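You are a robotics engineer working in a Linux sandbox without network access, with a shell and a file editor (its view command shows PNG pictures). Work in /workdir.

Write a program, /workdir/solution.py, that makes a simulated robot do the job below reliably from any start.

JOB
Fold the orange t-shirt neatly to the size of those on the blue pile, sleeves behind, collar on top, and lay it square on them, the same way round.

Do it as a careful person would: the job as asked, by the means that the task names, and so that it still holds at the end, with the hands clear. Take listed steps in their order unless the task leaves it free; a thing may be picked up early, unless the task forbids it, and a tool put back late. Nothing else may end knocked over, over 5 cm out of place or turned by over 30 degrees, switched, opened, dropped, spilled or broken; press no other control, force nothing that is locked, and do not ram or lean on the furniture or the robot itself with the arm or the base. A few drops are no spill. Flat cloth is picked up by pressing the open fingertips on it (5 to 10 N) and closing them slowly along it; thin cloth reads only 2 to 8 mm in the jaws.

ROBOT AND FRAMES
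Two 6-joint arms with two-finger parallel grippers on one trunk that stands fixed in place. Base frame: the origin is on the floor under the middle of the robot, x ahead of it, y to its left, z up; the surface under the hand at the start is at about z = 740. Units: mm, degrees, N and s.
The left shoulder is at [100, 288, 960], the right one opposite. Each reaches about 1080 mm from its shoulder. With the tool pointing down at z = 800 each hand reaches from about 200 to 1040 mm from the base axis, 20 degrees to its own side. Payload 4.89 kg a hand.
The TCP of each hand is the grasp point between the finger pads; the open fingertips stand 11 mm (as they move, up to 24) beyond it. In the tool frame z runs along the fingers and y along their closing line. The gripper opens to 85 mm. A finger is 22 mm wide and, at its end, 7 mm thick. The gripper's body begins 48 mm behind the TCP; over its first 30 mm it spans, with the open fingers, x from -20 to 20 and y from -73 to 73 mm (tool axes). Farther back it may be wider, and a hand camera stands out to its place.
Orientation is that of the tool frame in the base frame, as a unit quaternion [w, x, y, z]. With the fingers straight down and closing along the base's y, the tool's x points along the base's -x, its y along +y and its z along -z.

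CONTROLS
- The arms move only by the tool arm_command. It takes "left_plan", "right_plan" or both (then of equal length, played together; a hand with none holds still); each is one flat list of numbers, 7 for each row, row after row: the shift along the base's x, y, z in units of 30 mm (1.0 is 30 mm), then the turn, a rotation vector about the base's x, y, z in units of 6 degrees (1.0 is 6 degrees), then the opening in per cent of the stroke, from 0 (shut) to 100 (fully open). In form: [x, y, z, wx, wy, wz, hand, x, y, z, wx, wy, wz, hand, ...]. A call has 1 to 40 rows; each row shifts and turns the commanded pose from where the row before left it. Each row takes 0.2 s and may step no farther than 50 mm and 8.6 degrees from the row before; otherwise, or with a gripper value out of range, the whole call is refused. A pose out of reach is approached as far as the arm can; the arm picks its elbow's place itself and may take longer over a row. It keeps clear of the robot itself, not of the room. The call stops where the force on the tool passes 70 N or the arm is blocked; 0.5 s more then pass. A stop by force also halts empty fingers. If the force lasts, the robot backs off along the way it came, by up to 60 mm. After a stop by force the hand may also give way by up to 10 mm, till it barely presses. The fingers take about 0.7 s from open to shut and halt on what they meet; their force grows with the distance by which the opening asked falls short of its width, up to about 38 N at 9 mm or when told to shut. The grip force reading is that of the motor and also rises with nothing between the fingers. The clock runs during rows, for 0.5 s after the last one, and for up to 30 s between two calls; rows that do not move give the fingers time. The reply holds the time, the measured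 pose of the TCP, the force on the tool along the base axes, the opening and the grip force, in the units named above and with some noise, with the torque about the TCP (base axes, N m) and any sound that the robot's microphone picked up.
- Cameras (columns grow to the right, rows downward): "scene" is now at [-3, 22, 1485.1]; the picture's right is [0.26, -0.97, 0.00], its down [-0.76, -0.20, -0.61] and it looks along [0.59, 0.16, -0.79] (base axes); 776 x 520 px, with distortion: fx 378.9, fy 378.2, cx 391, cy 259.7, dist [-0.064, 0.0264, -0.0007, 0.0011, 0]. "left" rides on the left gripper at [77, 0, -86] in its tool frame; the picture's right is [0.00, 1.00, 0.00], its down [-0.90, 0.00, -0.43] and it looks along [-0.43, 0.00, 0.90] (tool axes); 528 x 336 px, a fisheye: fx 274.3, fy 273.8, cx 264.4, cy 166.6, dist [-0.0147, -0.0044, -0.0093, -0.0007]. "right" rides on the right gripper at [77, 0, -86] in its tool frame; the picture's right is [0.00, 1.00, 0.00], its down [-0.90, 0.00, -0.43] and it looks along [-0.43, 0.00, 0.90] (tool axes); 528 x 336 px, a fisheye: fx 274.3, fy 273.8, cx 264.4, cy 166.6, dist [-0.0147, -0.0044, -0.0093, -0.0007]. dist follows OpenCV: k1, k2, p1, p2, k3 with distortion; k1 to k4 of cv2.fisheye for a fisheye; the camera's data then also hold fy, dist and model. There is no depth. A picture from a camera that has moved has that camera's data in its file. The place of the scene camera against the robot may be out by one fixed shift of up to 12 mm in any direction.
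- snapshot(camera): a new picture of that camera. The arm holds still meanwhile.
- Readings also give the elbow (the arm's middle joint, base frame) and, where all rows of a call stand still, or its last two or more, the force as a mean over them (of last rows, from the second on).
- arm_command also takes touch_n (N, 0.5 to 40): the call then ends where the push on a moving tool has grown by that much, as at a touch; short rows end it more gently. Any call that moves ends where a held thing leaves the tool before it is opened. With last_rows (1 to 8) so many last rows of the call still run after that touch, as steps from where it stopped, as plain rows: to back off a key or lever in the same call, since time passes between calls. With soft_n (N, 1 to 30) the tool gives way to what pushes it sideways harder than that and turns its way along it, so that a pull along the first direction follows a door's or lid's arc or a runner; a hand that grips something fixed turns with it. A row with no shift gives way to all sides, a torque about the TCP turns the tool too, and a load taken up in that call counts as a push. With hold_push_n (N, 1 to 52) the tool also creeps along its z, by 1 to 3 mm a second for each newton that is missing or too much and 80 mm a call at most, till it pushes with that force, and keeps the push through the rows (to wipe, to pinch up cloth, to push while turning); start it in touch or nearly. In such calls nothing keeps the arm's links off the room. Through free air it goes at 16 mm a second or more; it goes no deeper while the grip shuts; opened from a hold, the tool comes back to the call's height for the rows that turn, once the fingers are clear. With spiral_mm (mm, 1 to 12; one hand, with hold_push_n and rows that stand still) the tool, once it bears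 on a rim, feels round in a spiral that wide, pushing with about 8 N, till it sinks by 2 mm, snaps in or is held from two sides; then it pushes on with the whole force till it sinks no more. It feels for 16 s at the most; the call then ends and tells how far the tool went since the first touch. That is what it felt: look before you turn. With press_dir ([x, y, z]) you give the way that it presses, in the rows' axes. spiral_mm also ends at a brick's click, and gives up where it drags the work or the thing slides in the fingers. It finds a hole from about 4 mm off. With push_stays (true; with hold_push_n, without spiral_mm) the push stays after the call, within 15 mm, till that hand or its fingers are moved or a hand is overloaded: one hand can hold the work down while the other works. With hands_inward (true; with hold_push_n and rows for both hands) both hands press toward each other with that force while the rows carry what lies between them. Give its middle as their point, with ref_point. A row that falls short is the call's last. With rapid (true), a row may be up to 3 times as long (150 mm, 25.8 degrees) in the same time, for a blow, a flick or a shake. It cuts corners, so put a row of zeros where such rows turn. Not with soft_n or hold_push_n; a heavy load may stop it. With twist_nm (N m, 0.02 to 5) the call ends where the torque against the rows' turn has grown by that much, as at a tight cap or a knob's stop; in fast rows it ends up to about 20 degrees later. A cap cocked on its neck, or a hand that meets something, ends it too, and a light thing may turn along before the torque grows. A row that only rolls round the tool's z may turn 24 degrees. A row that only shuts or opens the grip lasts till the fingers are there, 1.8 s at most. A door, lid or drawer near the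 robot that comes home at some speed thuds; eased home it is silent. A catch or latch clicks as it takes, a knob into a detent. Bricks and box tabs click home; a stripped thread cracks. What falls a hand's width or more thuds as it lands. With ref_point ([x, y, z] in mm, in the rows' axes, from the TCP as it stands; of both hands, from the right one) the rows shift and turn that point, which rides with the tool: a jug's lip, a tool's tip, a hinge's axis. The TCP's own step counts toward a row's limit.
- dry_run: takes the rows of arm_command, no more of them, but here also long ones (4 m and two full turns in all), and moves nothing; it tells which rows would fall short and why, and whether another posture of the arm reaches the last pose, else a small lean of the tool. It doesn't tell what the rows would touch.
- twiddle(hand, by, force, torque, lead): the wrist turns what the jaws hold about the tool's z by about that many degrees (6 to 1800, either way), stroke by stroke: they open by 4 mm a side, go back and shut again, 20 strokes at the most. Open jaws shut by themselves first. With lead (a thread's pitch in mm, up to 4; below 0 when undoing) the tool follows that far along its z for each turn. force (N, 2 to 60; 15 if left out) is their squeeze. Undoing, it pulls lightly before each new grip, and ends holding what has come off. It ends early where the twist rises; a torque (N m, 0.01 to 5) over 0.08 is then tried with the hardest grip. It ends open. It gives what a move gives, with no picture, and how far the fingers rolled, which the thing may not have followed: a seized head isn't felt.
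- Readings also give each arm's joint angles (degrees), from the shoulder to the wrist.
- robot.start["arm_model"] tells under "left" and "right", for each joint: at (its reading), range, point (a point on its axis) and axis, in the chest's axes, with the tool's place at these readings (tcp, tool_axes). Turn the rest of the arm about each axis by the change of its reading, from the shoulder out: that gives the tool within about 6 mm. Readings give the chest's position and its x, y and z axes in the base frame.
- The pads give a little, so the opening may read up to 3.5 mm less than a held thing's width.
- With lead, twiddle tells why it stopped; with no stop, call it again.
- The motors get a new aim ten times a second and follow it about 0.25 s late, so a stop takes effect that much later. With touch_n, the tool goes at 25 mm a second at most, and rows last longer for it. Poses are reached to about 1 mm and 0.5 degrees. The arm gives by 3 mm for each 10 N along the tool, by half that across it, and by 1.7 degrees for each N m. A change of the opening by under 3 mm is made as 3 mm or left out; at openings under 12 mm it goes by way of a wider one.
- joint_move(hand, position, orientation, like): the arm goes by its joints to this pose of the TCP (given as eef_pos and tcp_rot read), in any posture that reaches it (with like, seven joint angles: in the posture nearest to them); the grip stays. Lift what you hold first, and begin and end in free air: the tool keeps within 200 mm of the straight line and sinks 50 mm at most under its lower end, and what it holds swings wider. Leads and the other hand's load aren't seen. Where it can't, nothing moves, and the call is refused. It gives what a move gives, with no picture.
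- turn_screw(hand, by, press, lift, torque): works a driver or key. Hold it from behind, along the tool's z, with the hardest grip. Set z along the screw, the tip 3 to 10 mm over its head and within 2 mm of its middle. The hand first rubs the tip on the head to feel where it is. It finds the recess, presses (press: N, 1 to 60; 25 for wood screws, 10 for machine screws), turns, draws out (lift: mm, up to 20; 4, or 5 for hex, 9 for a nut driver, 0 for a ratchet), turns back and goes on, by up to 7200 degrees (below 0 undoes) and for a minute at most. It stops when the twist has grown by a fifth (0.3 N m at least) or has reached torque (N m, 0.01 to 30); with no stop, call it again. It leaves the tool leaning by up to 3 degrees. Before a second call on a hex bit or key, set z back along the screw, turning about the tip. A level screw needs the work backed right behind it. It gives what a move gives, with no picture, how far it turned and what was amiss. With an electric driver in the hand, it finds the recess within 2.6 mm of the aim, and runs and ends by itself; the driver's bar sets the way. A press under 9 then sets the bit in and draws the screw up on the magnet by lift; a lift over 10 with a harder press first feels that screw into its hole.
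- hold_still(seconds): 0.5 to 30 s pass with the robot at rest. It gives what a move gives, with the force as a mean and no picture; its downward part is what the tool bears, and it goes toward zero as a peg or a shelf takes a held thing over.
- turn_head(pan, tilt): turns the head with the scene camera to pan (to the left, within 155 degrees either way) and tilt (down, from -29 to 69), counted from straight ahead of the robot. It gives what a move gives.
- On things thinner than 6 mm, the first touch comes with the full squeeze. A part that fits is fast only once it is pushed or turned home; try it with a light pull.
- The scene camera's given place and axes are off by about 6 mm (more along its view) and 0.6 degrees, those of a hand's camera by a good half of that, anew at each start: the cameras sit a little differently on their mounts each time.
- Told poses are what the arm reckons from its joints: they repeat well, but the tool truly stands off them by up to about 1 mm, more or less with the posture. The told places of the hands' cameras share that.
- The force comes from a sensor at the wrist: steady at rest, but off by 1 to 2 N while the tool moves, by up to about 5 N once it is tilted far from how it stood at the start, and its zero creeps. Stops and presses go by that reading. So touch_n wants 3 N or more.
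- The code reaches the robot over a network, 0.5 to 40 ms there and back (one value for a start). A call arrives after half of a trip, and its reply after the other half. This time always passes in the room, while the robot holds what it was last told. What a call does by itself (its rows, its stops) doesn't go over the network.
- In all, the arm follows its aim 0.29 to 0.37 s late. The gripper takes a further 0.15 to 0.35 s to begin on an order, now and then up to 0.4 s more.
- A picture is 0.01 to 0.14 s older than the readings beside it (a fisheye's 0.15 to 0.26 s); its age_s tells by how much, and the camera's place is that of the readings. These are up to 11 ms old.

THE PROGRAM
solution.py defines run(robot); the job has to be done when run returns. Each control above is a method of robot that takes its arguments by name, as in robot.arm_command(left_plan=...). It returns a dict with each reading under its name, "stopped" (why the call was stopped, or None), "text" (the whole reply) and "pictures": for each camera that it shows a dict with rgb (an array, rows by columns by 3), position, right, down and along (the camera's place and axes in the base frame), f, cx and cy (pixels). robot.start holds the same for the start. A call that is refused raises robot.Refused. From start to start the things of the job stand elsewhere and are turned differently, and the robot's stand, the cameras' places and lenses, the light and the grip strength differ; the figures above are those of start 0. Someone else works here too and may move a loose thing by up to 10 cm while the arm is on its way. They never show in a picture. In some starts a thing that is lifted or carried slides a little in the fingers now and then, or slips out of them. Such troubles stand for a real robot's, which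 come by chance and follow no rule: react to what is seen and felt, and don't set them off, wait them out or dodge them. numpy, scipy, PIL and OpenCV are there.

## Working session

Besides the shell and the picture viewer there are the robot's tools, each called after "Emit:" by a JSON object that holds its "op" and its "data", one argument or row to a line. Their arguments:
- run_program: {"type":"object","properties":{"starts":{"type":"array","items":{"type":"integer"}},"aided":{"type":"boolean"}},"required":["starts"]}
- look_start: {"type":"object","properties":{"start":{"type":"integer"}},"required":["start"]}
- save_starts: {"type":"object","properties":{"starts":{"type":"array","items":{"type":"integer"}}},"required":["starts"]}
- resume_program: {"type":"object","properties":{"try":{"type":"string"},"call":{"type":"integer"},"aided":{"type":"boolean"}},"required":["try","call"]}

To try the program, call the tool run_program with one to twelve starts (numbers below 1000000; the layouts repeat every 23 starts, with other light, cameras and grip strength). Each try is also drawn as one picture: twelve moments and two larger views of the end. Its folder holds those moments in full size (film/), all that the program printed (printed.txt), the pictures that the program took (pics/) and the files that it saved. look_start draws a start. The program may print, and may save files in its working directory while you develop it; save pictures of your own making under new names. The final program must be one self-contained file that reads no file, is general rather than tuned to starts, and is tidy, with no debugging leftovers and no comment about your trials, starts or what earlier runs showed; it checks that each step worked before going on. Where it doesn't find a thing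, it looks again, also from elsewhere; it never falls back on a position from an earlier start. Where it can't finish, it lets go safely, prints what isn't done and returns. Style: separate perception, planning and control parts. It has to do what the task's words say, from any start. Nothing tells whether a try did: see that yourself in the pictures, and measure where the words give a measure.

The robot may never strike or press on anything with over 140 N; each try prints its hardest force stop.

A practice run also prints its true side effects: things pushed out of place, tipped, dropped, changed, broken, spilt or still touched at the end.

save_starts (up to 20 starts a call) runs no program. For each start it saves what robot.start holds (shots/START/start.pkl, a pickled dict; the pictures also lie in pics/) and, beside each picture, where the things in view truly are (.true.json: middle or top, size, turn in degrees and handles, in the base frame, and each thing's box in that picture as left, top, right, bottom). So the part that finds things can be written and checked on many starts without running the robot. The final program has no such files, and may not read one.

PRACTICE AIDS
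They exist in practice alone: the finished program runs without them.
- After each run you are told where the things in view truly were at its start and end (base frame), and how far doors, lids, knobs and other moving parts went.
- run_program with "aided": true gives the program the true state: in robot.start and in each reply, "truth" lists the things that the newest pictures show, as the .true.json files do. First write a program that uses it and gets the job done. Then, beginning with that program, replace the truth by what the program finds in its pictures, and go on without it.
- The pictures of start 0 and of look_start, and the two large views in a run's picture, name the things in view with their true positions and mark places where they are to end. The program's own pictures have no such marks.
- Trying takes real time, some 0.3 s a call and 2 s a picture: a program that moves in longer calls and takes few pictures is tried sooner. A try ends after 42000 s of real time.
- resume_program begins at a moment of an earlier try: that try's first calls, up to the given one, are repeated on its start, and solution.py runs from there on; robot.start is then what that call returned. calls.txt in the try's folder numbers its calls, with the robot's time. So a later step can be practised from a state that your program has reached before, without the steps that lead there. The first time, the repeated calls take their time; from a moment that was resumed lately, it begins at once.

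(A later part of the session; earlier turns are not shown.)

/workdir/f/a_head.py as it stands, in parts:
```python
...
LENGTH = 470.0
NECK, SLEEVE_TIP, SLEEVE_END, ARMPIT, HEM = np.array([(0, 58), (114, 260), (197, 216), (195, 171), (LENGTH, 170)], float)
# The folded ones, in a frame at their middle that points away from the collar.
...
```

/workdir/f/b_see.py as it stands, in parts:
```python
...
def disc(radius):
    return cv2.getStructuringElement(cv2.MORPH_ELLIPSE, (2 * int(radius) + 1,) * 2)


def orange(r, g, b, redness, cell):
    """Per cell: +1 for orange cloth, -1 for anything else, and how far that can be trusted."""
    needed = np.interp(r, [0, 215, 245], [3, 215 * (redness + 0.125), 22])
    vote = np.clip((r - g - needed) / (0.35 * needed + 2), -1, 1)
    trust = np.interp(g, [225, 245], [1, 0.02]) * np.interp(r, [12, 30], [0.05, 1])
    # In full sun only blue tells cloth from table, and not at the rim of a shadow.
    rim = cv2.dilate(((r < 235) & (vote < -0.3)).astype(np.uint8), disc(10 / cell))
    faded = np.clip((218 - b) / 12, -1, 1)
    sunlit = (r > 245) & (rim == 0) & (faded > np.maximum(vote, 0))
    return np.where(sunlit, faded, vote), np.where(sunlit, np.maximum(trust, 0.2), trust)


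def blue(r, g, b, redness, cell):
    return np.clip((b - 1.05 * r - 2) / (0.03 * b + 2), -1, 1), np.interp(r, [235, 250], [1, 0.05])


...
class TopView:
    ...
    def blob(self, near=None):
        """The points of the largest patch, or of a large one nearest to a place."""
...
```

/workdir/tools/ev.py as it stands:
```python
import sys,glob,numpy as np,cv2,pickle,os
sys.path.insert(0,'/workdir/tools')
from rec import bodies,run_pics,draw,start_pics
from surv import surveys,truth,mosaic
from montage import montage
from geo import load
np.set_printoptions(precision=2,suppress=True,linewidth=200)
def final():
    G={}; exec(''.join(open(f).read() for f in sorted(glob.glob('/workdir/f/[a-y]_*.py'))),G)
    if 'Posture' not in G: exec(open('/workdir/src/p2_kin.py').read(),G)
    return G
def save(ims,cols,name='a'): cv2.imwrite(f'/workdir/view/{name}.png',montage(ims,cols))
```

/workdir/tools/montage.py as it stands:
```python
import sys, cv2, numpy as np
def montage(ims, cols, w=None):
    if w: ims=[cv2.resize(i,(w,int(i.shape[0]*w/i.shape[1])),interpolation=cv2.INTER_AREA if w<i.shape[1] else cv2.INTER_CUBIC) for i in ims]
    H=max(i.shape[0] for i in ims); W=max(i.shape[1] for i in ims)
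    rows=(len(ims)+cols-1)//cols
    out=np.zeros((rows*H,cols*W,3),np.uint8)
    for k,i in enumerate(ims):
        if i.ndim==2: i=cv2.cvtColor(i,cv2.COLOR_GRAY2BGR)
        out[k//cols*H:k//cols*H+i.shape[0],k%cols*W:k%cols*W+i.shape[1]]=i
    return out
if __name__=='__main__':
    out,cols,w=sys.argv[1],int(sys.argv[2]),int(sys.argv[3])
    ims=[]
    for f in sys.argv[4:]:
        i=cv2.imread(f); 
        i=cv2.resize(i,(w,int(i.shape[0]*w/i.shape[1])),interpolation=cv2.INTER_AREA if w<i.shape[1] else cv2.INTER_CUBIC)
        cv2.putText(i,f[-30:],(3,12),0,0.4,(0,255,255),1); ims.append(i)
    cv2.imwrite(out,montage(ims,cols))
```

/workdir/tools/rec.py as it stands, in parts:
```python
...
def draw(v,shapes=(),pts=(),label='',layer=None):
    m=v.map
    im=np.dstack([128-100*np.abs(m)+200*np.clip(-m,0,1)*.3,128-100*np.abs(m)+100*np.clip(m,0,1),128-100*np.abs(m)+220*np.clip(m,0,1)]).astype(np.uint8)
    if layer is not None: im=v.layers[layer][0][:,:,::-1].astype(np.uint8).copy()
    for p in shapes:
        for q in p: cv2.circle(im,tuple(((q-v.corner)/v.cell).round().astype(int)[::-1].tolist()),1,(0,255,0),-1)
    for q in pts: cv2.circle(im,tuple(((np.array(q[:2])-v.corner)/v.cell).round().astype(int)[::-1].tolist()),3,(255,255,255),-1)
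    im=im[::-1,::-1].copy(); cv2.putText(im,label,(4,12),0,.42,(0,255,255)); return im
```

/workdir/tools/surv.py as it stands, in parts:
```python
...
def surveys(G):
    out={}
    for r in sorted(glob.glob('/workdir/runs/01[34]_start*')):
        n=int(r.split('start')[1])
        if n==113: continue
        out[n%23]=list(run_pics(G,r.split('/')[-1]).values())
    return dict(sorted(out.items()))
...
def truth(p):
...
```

View /workdir/view/a.png

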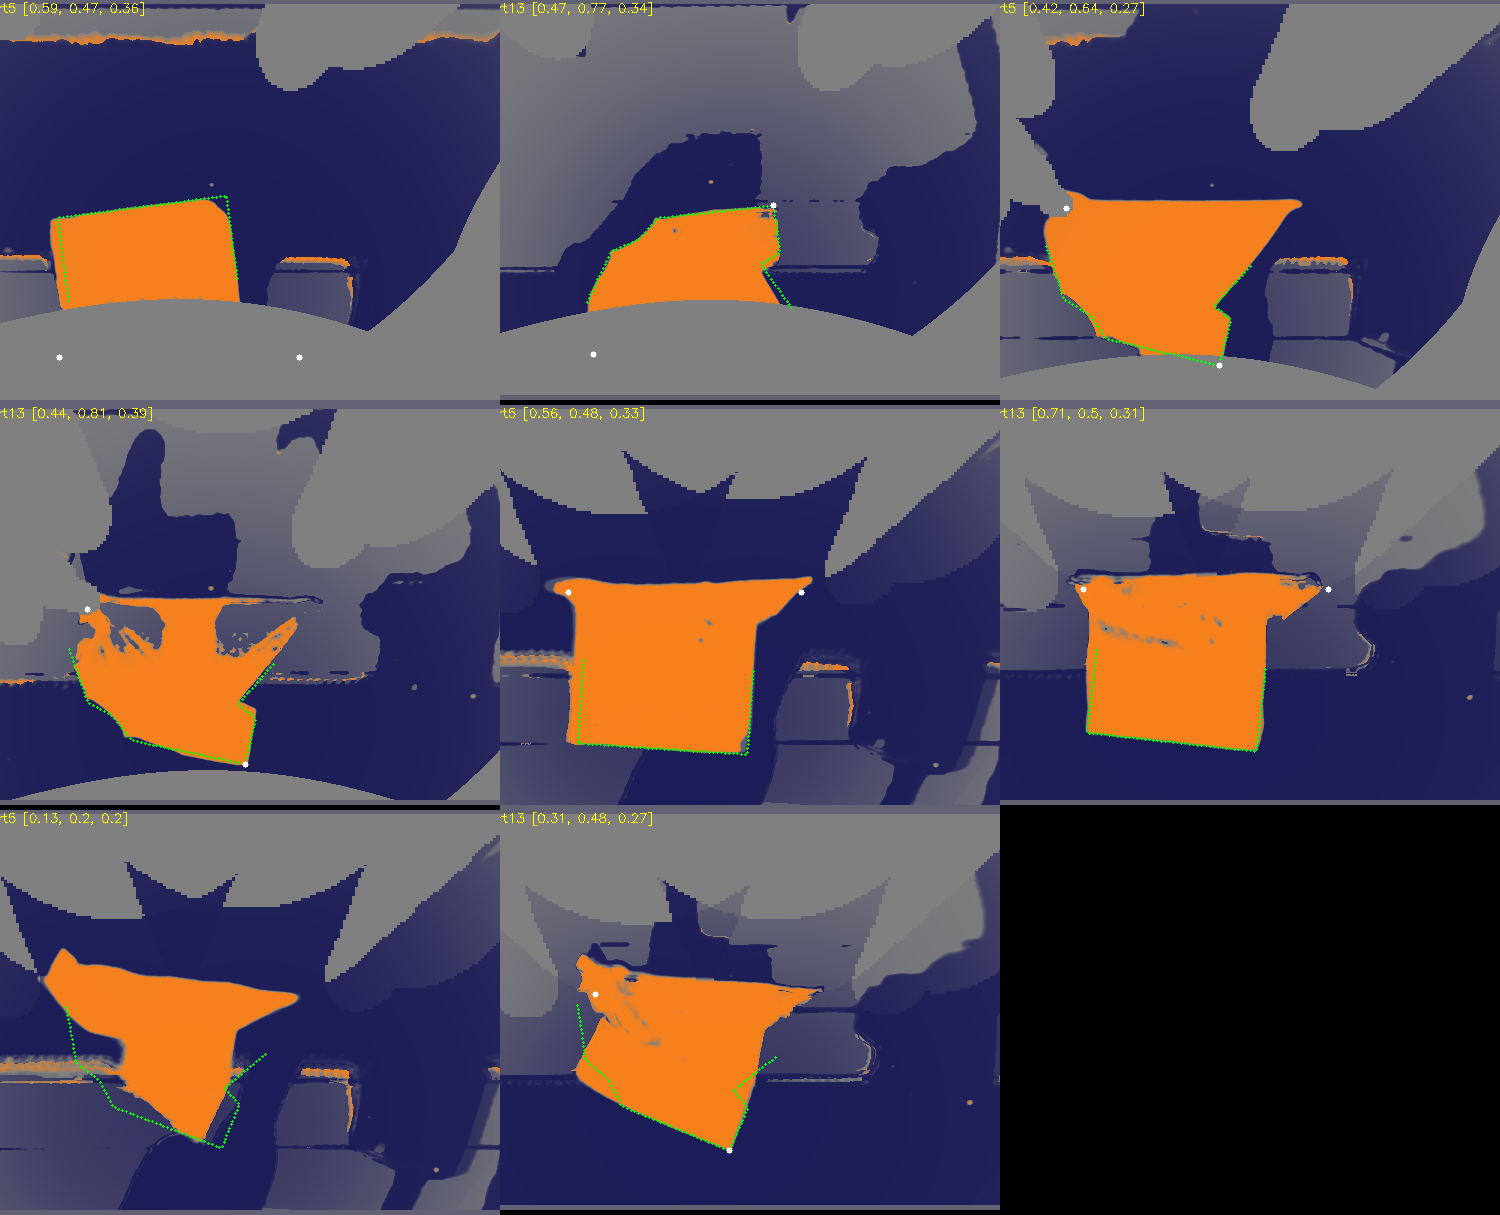

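```bash
cd /workdir && python3 - <<'E'
s=open('f/b_see.py').read()
a=s.index('def orange'); b=s.index('def blue')
s=s[:a]+'''def orange(r, g, b, redness, cell):
    """Per cell: +1 for orange cloth, -1 for anything else, and how far that can be trusted."""
    needed = 3 + r * (redness + 0.12)
    vote = np.clip((r - g - needed) / (0.35 * needed + 2), -1, 1)
    trust = np.interp(g, [225, 245], [1, 0.02]) * np.interp(r, [12, 30], [0.05, 1])
    # Cloth in full sun fades to the same cream as the table does at the rim of a shadow.
    faded = np.clip(np.maximum(r - g - 22, 218 - b) / 11, -1, 1)
    shadow = cv2.morphologyEx(((r < 235) & (vote < -0.3)).astype(np.uint8), cv2.MORPH_OPEN, disc(5 / cell))
    faded[(cv2.dilate(shadow, disc(20 / cell)) > 0) & (faded > 0)] = 0
    sunlit = (r > 243) & (faded > vote)
    return np.where(sunlit, faded, vote), np.where(sunlit & (faded > 0), np.maximum(trust, 0.2), trust)


'''+s[b:]
open('f/b_see.py','w').write(s)
s=open('f/a_head.py').read()
s=s.replace("(195, 171), (LENGTH, 170)","(195, 172), (LENGTH, 173)")
open('f/a_head.py','w').write(s)
s=open('tools/rec.py').read()
s=s.replace("v.layers[layer][0][:,:,::-1].astype(np.uint8)","v.layers[layer][0][:,:,::-1].clip(0,255).astype(np.uint8)")
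open('tools/rec.py','w').write(s)
E
python3 /tmp/c8.py; cp view/a.png view/b.png; cat > /tmp/c2.py <<'E'
import sys; sys.path.insert(0,'/workdir/tools')
from ev import *
G=final(); ims=[]
for n,p in surveys(G).items():
    sh,pl=truth(p); c=np.array(sh['centre'][:2]); k=3 if c[1]>pl['centre'][1] else 4; t=G['find_table'](p[:3])
    c0=G['TopView'](p[:3],t,t,height=15,cell=4).blob().mean(0)
    v=G['TopView']([p[k]]+p[:2],G['around'](c,190),t,height=6); pts=v.blob(); m=pts.mean(0); free=np.array([0,1 if k==3 else -1])
    far=pts[np.argmax(np.linalg.norm(pts-m,axis=1)+.25*(pts-m)@free)]; print(n,(c0-c).round(),len(pts)*4,(far-sh['own_corners'][3][:2]).round(),end=' | ')
    ims+= [draw(v,layer=0,label=str(n)),draw(v,pts=[far])]
save(ims,8)
E
python3 /tmp/c2.py
```

```text
007_start5 ['031_right'] 180 [0.77, 0.47, 0.36]
007_start13 ['029_right'] 180 [0.46, 0.73, 0.35]
006_start5 ['031_right'] 0 [0.4, 0.63, 0.27]
006_start13 ['030_right'] 0 [0.51, 0.74, 0.38]
007_start5 ['046_left', '047_right'] 0 [0.68, 0.48, 0.32]
007_start13 ['045_left', '046_right'] 0 [0.74, 0.49, 0.3]
006_start5 ['046_left', '047_right'] 0 [0.2, 0.24, 0.22]
006_start13 ['044_left', '045_right'] 0 [0.25, 0.48, 0.26]
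0 [ -2. -10.] 34060 [-31.  12.] | 1 [-6.  1.] 33192 [-39.   8.] | 2 [5. 2.] 31208 [-18.  15.] | 3 [-9. -1.] 32216 [-34.  14.] | 4 [ 6. -0.] 33316 [-28.   9.] | 5 [-7.  3.] 33300 [-33.  21.] | 6 [-3. 10.] 34224 [-27.  29.] | 7 [16. -0.] 88492 [ 113. -107.] | 8 [-521.   37.] 32408 [ 35. -18.] | 9 [16. -1.] 30752 [-25.  16.] | 10 [-488.  158.] 32136 [ 28. -27.] | 11 [-2.  3.] 33352 [-31.  21.] | 12 [-2. 13.] 33624 [-13.  35.] | 13 [-2.  7.] 32084 [-30.  20.] | 14 [-6.  6.] 33452 [-34.  20.] | 15 [ 6. -3.] 31516 [72. 43.] | 16 [-9. -1.] 33264 [-33.  12.] | 17 [-1.  6.] 32244 [-32.  24.] | 18 [ 8. -1.] 33260 [ 39. -15.] | 19 [ 6. -2.] 33100 [-17.  23.] | 20 [-7. -6.] 30180 [ 31. -27.] | 22 [ 1. -3.] 32812 [-24.  24.] | 
```

View /workdir/view/a.png

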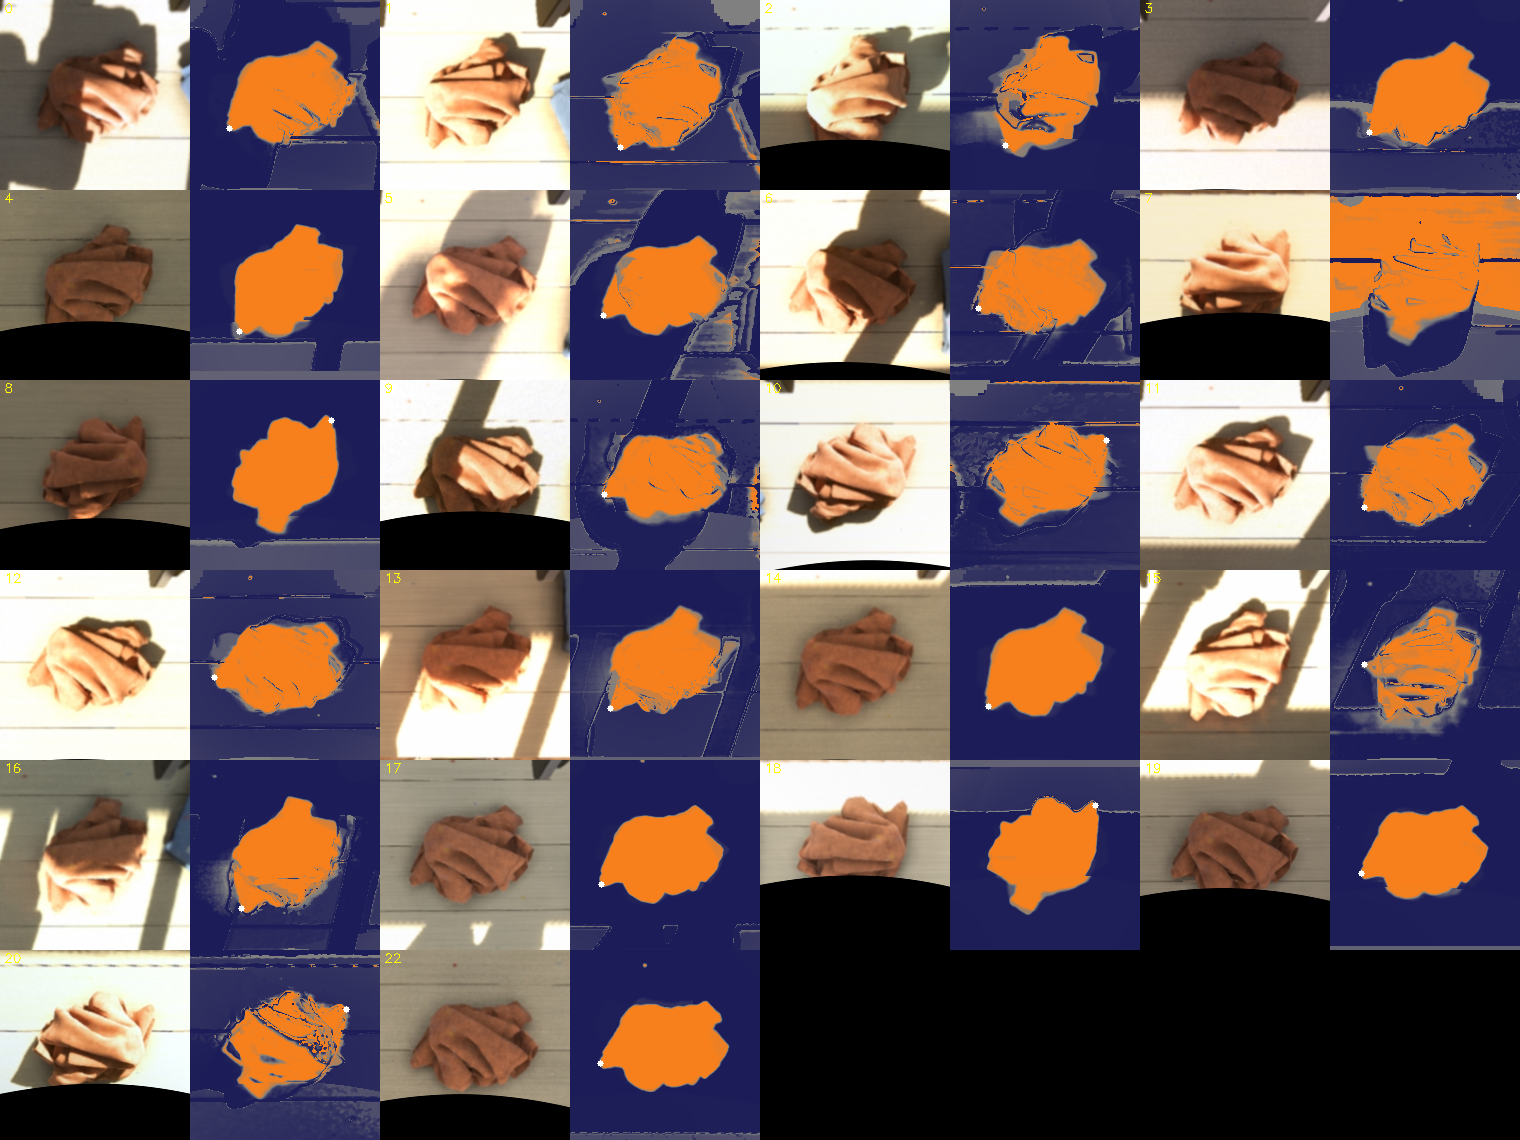

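View /workdir/view/b.png

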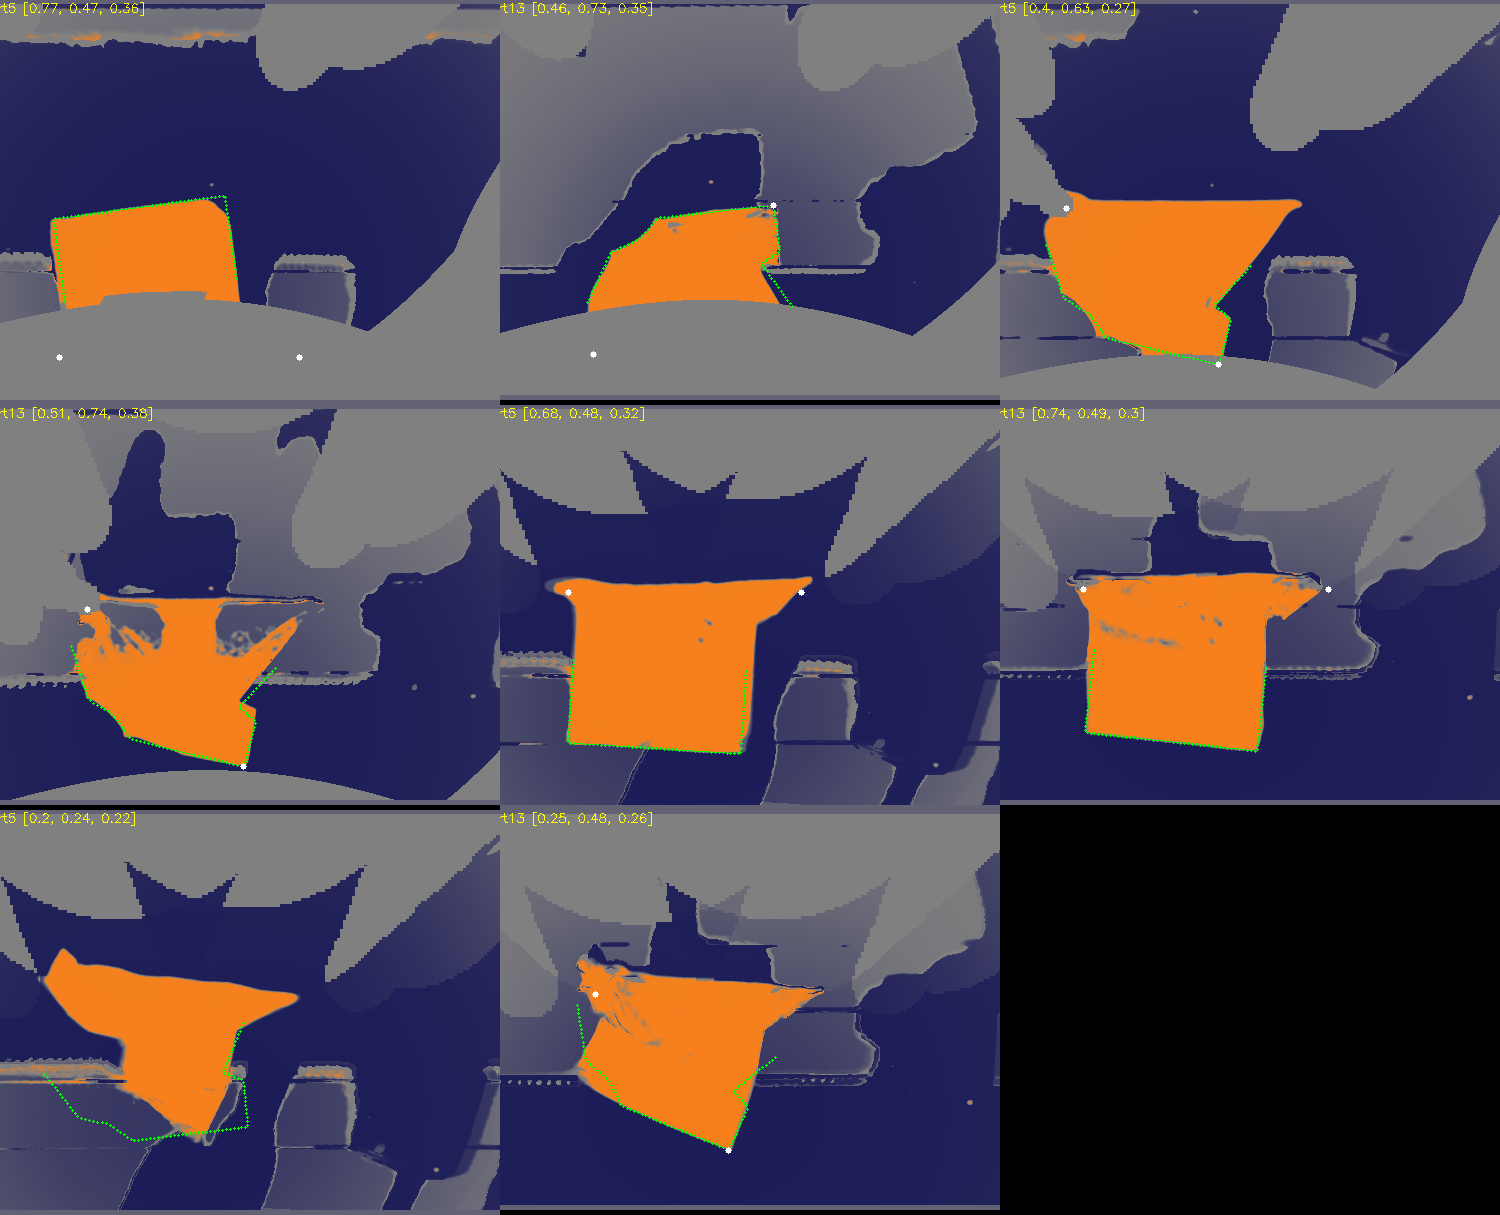

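```bash
cd /workdir; ls -la . f src tools; wc -l f/*.py src/*.py tools/*.py; cat f/a_head.py f/b_see.py
```

```text
.:
total 76
drwxr-xr-x 11 agent agent  4096 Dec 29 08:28 .
drwxr-xr-x 22 root  root   4096 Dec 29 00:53 ..
drwxr-xr-x  2 agent agent  4096 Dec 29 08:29 f
-rw-r--r--  1 agent agent   115 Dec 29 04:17 mk.sh
drwxr-xr-x  3 agent agent  4096 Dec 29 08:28 old
drwxr-xr-x  2 agent agent  4096 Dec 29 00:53 pics
drwxr-xr-x 40 agent agent  4096 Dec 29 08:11 runs
drwxr-xr-x 27 agent agent  4096 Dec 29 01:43 shots
-rw-r--r--  1 agent agent 26024 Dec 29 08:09 solution.py
drwxr-xr-x  2 agent agent  4096 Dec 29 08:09 src
drwxr-xr-x  3 agent agent  4096 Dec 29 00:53 start0
drwxr-xr-x  2 agent agent  4096 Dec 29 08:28 tools
drwxr-xr-x  2 agent agent  4096 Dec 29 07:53 view

f:
total 28
drwxr-xr-x  2 agent agent 4096 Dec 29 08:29 .
drwxr-xr-x 11 agent agent 4096 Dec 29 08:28 ..
-rw-r--r--  1 agent agent 2926 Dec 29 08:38 a_head.py
-rw-r--r--  1 agent agent 9781 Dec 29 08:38 b_see.py
-rw-r--r--  1 agent agent 3963 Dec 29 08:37 c_find.py

src:
total 132
drwxr-xr-x  2 agent agent 4096 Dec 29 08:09 .
drwxr-xr-x 11 agent agent 4096 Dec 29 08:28 ..
-rw-r--r--  1 agent agent  646 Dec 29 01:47 e1.py
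-rw-r--r--  1 agent agent 4616 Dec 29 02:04 e2.py
-rw-r--r--  1 agent agent 2662 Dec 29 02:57 e3.py
-rw-r--r--  1 agent agent 4187 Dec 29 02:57 e3lib.py
-rw-r--r--  1 agent agent 4705 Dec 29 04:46 e4.py
-rw-r--r--  1 agent agent 4976 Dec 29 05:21 e5.py
-rw-r--r--  1 agent agent 6389 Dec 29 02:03 exp_base.py
-rw-r--r--  1 agent agent 1470 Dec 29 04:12 p0_head.py
-rw-r--r--  1 agent agent 7305 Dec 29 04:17 p1_see.py
-rw-r--r--  1 agent agent 3792 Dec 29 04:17 p2_kin.py
-rw-r--r--  1 agent agent  566 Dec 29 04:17 p3_shirt.py
-rw-r--r--  1 agent agent 3464 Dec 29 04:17 p5_act.py
-rw-r--r--  1 agent agent 2672 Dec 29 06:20 r1.py
-rw-r--r--  1 agent agent 3722 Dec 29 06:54 r2.py
-rw-r--r--  1 agent agent 4750 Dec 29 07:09 r3.py
-rw-r--r--  1 agent agent 3782 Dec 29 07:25 r4.py
-rw-r--r--  1 agent agent 4505 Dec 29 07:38 r5.py
-rw-r--r--  1 agent agent  589 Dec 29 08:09 r6.py
-rw-r--r--  1 agent agent  524 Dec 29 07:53 s1.py
-rw-r--r--  1 agent agent 7426 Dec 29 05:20 x_lib.py
-rw-r--r--  1 agent agent 3354 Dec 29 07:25 x_lib2.py
-rw-r--r--  1 agent agent 1412 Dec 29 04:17 x_log.py

tools:
total 64
drwxr-xr-x  2 agent agent  4096 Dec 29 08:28 .
drwxr-xr-x 11 agent agent  4096 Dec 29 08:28 ..
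-rw-r--r--  1 agent agent   555 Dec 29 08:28 ev.py
-rw-r--r--  1 agent agent  1129 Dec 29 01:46 geo.py
-rw-r--r--  1 agent agent   613 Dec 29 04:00 looks.py
-rw-r--r--  1 agent agent 14196 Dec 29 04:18 mock.py
-rw-r--r--  1 agent agent  2028 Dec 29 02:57 mock0.py
-rw-r--r--  1 agent agent   913 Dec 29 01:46 montage.py
-rw-r--r--  1 agent agent  1751 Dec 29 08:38 rec.py
-rw-r--r--  1 agent agent   749 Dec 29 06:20 resume_mock.py
-rw-r--r--  1 agent agent  1217 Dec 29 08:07 surv.py
-rw-r--r--  1 agent agent   199 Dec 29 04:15 tables.json
-rw-r--r--  1 agent agent  1806 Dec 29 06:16 top.py
    95 f/a_head.py
   192 f/b_see.py
    74 f/c_find.py
    13 src/e1.py
    88 src/e2.py
    49 src/e3.py
    77 src/e3lib.py
    66 src/e4.py
    72 src/e5.py
   115 src/exp_base.py
    57 src/p0_head.py
   139 src/p1_see.py
    77 src/p2_kin.py
    17 src/p3_shirt.py
    72 src/p5_act.py
    38 src/r1.py
    54 src/r2.py
    68 src/r3.py
    53 src/r4.py
    62 src/r5.py
    11 src/r6.py
     8 src/s1.py
   111 src/x_lib.py
    45 src/x_lib2.py
    23 src/x_log.py
    12 tools/ev.py
    26 tools/geo.py
    11 tools/looks.py
   175 tools/mock.py
    31 tools/mock0.py
    18 tools/montage.py
    32 tools/rec.py
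     9 tools/resume_mock.py
    29 tools/surv.py
    29 tools/top.py
  2048 total
"""Folds the crumpled orange t-shirt and lays it on the blue pile.

The shirt is spread by passing it from corner to corner until both hands hold its hem. It is laid face
down and folded in half, its sides are folded in, and it is turned over onto the pile.
Lengths are in mm and angles in degrees; heights count from the table's top.
"""
import cv2
import numpy as np
from scipy.spatial.transform import Rotation

HANDS = ("left", "right")
SIDE = {"left": 1, "right": -1}
OTHER = {"left": "right", "right": "left"}
TABLE_Z = 740.0
TIP = 23.0  # from the TCP to the ends of the nearly shut fingers

# The t-shirt laid flat, in a frame between its neck points that points toward the hem.
LENGTH = 470.0
NECK, SLEEVE_TIP, SLEEVE_END, ARMPIT, HEM = np.array([(0, 58), (114, 260), (197, 216), (195, 172), (LENGTH, 173)], float)
# The folded ones, in a frame at their middle that points away from the collar.
PILE_LENGTH, PILE_WIDTH, PILE_HEIGHT = 228.0, 200.0, 41.0


class Setback(Exception):
    """A step did not turn out as it should."""


# ---------------------------------------------------------------- Geometry

def unit(v):
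    v = np.asarray(v, float)
    return v / max(np.linalg.norm(v), 1e-9)


def heading(degrees):
    return np.array([np.cos(np.radians(degrees)), np.sin(np.radians(degrees))])


def angle(v):
    return float(np.degrees(np.arctan2(v[1], v[0])))


def wrap(degrees, period=360):
    return (degrees + period / 2) % period - period / 2


def leftward(v):
    return np.array([-v[1], v[0]])


def mirror(points, side=-1):
    return np.asarray(points, float) * (1, side)


def distance(a, b):
    return float(np.linalg.norm(np.asarray(a)[:2] - np.asarray(b)[:2]))


def above(xy, height):
    return np.array([xy[0], xy[1], TABLE_Z + height], float)


def around(xy, radius):
    return xy[0] - radius, xy[0] + radius, xy[1] - radius, xy[1] + radius


def inside(bounds, xy, margin=0.0):
    x, y = xy[..., 0], xy[..., 1]
    return (x > bounds[0] + margin) & (x < bounds[1] - margin) & (y > bounds[2] + margin) & (y < bounds[3] - margin)


class Frame:
    """A place and a direction in the table's plane; local points are (along, to the left)."""

    def __init__(self, origin, turn):
        self.origin, self.turn = np.array(origin[:2], float), float(turn)
        self.axes = np.array([heading(turn), heading(turn + 90)])

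    def place(self, local):
        return self.origin + np.asarray(local, float) @ self.axes

    def direction(self, local):
        return np.asarray(local, float) @ self.axes

    def local(self, point):
        return (np.asarray(point, float)[..., :2] - self.origin) @ self.axes.T

    def moved(self, along=0.0, left=0.0, turn=0.0):
        return Frame(self.place((along, left)), self.turn + turn)

    def side(self, hand):
        """+1 if that hand works on this frame's left, else -1."""
        return SIDE[hand] if self.axes[0][0] > 0 else -SIDE[hand]


# ---------------------------------------------------------------- Perception

def project(camera, points):
    """Pixels of points in the base frame, and their distances from the lens."""
    d = np.asarray(points, float) - camera["position"]
    x, y, z = d @ camera["right"], d @ camera["down"], d @ camera["along"]
    k = camera["dist"]
    if camera["model"] == "fisheye":
        r = np.maximum(np.hypot(x, y), 1e-9)
        t = np.arctan2(r, z)
        bent = t * np.polyval([k[3], k[2], k[1], k[0], 1], t * t)
        u, v, seen = x * bent / r, y * bent / r, t < 1.02
    else:
        a, b = x / np.maximum(z, 1e-6), y / np.maximum(z, 1e-6)
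        r2 = np.minimum(a * a + b * b, 9)
        gain = np.polyval([k[4], k[1], k[0], 1], r2)
        u = a * gain + 2 * k[2] * a * b + k[3] * (r2 + 2 * a * a)
        v = b * gain + k[2] * (r2 + 2 * b * b) + 2 * k[3] * a * b
        seen = r2 < 3
    pixels = np.stack([u * camera["f"] + camera["cx"], v * camera["fy"] + camera["cy"]], -1)
    pixels[~seen] = -1000
    return pixels.astype(np.float32), np.linalg.norm(d, axis=-1)


def hidden(camera, points):
    """Which points lie behind a part of the robot (camera["bodies"]: rods with radii)."""
    rays = points - camera["position"]
    rays /= np.linalg.norm(rays, axis=-1, keepdims=True)
    covered = np.zeros(points.shape[:-1], bool)
    for a, b, radius in camera["bodies"]:
        steps = int(np.linalg.norm(b - a) / (0.6 * radius)) + 2
        for ball in np.linspace(a, b, steps) - camera["position"]:
            if ball @ ball > (1.1 * radius) ** 2:
                covered |= rays @ ball > np.sqrt(ball @ ball - radius ** 2)
    return covered


def balanced(rgb):
    """The picture scaled so that its glare is white, and the redness (r - g) / r of shaded table in it."""
    smooth = cv2.GaussianBlur(rgb.astype(np.float32), (0, 0), 0.7)
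    pixels = smooth.reshape(-1, 3)[::5]
    glare = pixels[pixels.sum(1) >= np.percentile(pixels.sum(1), 98)].mean(0)
    gain = 255 / (glare if glare.min() > 205 else np.float32(max(glare.max(), 235)))
    r, g, b = (pixels * gain).T
    shaded = (r > 50) & (r < 215) & (g < 1.03 * r) & (g > 0.79 * r) & (b < 0.95 * g)
    return smooth * gain, float(np.percentile(1 - g[shaded] / r[shaded], 35)) if shaded.sum() > 300 else 0.08


def disc(radius):
    return cv2.getStructuringElement(cv2.MORPH_ELLIPSE, (2 * int(radius) + 1,) * 2)


def orange(r, g, b, redness, cell):
    """Per cell: +1 for orange cloth, -1 for anything else, and how far that can be trusted."""
    needed = 3 + r * (redness + 0.12)
    vote = np.clip((r - g - needed) / (0.35 * needed + 2), -1, 1)
    trust = np.interp(g, [225, 245], [1, 0.02]) * np.interp(r, [12, 30], [0.05, 1])
    # Cloth in full sun fades to the same cream as the table does at the rim of a shadow.
    faded = np.clip(np.maximum(r - g - 22, 218 - b) / 11, -1, 1)
    shadow = cv2.morphologyEx(((r < 235) & (vote < -0.3)).astype(np.uint8), cv2.MORPH_OPEN, disc(5 / cell))
    faded[(cv2.dilate(shadow, disc(20 / cell)) > 0) & (faded > 0)] = 0
    sunlit = (r > 243) & (faded > vote)
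    return np.where(sunlit, faded, vote), np.where(sunlit & (faded > 0), np.maximum(trust, 0.2), trust)


def blue(r, g, b, redness, cell):
    return np.clip((b - 1.05 * r - 2) / (0.03 * b + 2), -1, 1), np.interp(r, [235, 250], [1, 0.05])


def bare(r, g, b, redness, cell):
    """+1 for the table's own top, -1 for the browner ground and for anything blue."""
    pale = np.clip((r * (redness + 0.07) - (r - g)) / (0.03 * r + 1), -1, 1)
    return np.minimum(pale, -blue(r, g, b, redness, cell)[0]), np.interp(r, [15, 40], [0.05, 1])


class TopView:
    """What pictures show of a level plane, as a map from +1 (yes) over 0 (not seen) to -1 (no)."""

    def __init__(self, pictures, bounds, table=None, judge=orange, height=2.0, cell=2.0):
        self.corner, self.cell = np.array([bounds[0], bounds[2]], float), cell
        x, y = np.meshgrid(np.arange(bounds[0], bounds[1], cell), np.arange(bounds[2], bounds[3], cell), indexing="ij")
        self.xy = np.stack([x, y], -1)
        points = np.stack([x, y, np.full_like(x, TABLE_Z + height)], -1)
        self.layers = [self._layer(camera, points, judge) for camera in pictures]
        total = sum(weight for _, _, weight in self.layers)
        self.map = (sum(vote * weight for _, vote, weight in self.layers) / (total + 0.02)).astype(np.float32)
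        if table is not None:
            self.map[~inside(table, self.xy, 8)] = -0.3

    def _layer(self, camera, points, judge):
        pixels, reach = project(camera, points)
        picture, redness = balanced(camera["rgb"])
        colours = cv2.remap(picture, pixels, None, cv2.INTER_LINEAR)
        framed = inside((0, picture.shape[1] - 1, 0, picture.shape[0] - 1), pixels, 2)
        covered = cv2.resize(hidden(camera, points[::3, ::3]).astype(np.float32), framed.shape[::-1]) > 0.01
        vote, trust = judge(*np.moveaxis(colours, -1, 0), redness, self.cell)
        return colours, vote, trust * (framed & ~covered) * (550 / reach) ** 6

    def at(self, points, image=None):
        cells = ((np.asarray(points) - self.corner) / self.cell).astype(np.float32)
        flat = cells.reshape(-1, 2)[:, ::-1]
        flat = np.resize(flat, (len(flat) // 1000 + 1, 1000, 2))
        values = cv2.remap(self.map if image is None else image, flat, None, cv2.INTER_LINEAR)
        return values.ravel()[:cells.size // 2].reshape(cells.shape[:-1])

    def blob(self, near=None):
        """The points of the largest patch, or of a large one nearest to a place."""
        mask = cv2.morphologyEx((self.map > 0.1).astype(np.uint8), cv2.MORPH_OPEN, disc(4.5 / self.cell))
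        joined = cv2.morphologyEx(mask, cv2.MORPH_CLOSE, disc(11 / self.cell))
        count, labels, stats, _ = cv2.connectedComponentsWithStats(joined)
        if count < 2:
            return np.zeros((0, 2))
        areas = stats[1:, cv2.CC_STAT_AREA]
        patches = [self.xy[labels == i + 1] for i in np.argsort(-areas) if areas[i] > 0.2 * areas.max()]
        if near is None:
            return patches[0]
        return min(patches, key=lambda patch: np.linalg.norm(patch - near, axis=1).min())

    def edges(self, points, normals, span):
        """How far along each normal the map steps from yes to no, and how clearly (0 to 1)."""
        offsets = np.arange(-span - 6, span + 7.0)
        profile = self.at(points[:, None] + normals[:, None] * offsets[:, None])
        kernel = np.array([[1] * 6 + [0] + [-1] * 6], np.float32) / 12
        step = cv2.filter2D(profile, -1, kernel)[:, 6:-6]
        best = np.argmax(step - 0.1 * np.abs(offsets[6:-6]) / span, axis=1)
        return offsets[6:-6][best], step[np.arange(len(best)), best]


def outline(*lines, spacing=8.0):
    """Points and outward normals along lines that have the cloth on their left."""
    points, normals = [], []
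    for line in lines:
        for a, b in zip(np.array(line[:-1], float), np.array(line[1:], float)):
            count = max(1, round(distance(a, b) / spacing))
            points += [a + (b - a) * (i + 0.5) / count for i in range(count)]
            normals += [-leftward(unit(b - a))] * count
    return np.array(points), np.array(normals)


def symmetric(*line):
    """The outline of a line on a frame's left and of its mirror image."""
    return outline(line, mirror(line[::-1]))


def box(length, width):
    return symmetric((length / 2, 0), (length / 2, width / 2), (-length / 2, width / 2), (-length / 2, 0))


def fit_outline(view, shape, guess, shift=60.0, turn=15.0):
    """The frame near a guess in which an outline matches the view, and how well (1 at best)."""
    points, normals = shape
    middle = points.mean(0)
    steps = np.arange(-shift, shift + 1, 7.0)
    shifts = np.stack(np.meshgrid(steps, steps), -1).reshape(-1, 1, 2)
    best = -np.inf
    for extra in np.arange(-turn, turn + 0.1, 2.5):
        frame = Frame(guess.place(middle), guess.turn + extra).moved(*-middle)
        p, n = frame.place(points[::2]), frame.direction(normals[::2])
        score = (view.at(p - 8 * n + shifts) - view.at(p + 8 * n + shifts)).mean(1)
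        score -= 0.1 * np.linalg.norm(shifts[:, 0], axis=1) / 100
        if score.max() > best:
            best, found = score.max(), Frame(frame.origin + shifts[score.argmax(), 0], frame.turn)
    levers = points - middle
    slopes = np.column_stack([normals, (levers[:, 0] * normals[:, 1] - levers[:, 1] * normals[:, 0]) / 100])
    for span in (14, 12, 10, 10):
        offsets, clear = view.edges(found.place(points), found.direction(normals), span)
        weighted = slopes.T * np.clip(clear - 0.4, 0, 1) / (1 + (offsets / (0.4 * span)) ** 2)
        along, left, twist = np.linalg.solve(weighted @ slopes + 0.3 * np.eye(3), weighted @ offsets)
        found = found.moved(*(middle + (along, left)), np.degrees(twist / 100)).moved(*-middle)
    return found, float(np.clip(clear, 0, 1).mean())


def best_run(values):
    """Start and end of the stretch with the largest sum."""
    sums = np.concatenate([[0], np.cumsum(values)])
    end = np.argmax(sums - np.minimum.accumulate(sums))
    return np.argmin(sums[:end + 1]), end


def find_table(pictures):
    """The table's top as (near, far, right, left), or None."""
    view = TopView(pictures, (150, 1550, -1000, 1000), judge=bare, height=0, cell=5)
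    votes = np.clip(8 * view.map, -1, 1) - 0.05
    right, left = votes.shape[1] // 4, 3 * votes.shape[1] // 4
    for _ in range(3):
        near, far = best_run(votes[:, right:left].sum(1))
        right, left = best_run(votes[near:far].sum(0))
    if min(far - near, left - right) * view.cell < 500:
        return None
    return tuple(view.corner[[0, 0, 1, 1]] + view.cell * (np.array([near, far, right, left]) - 0.5))
```

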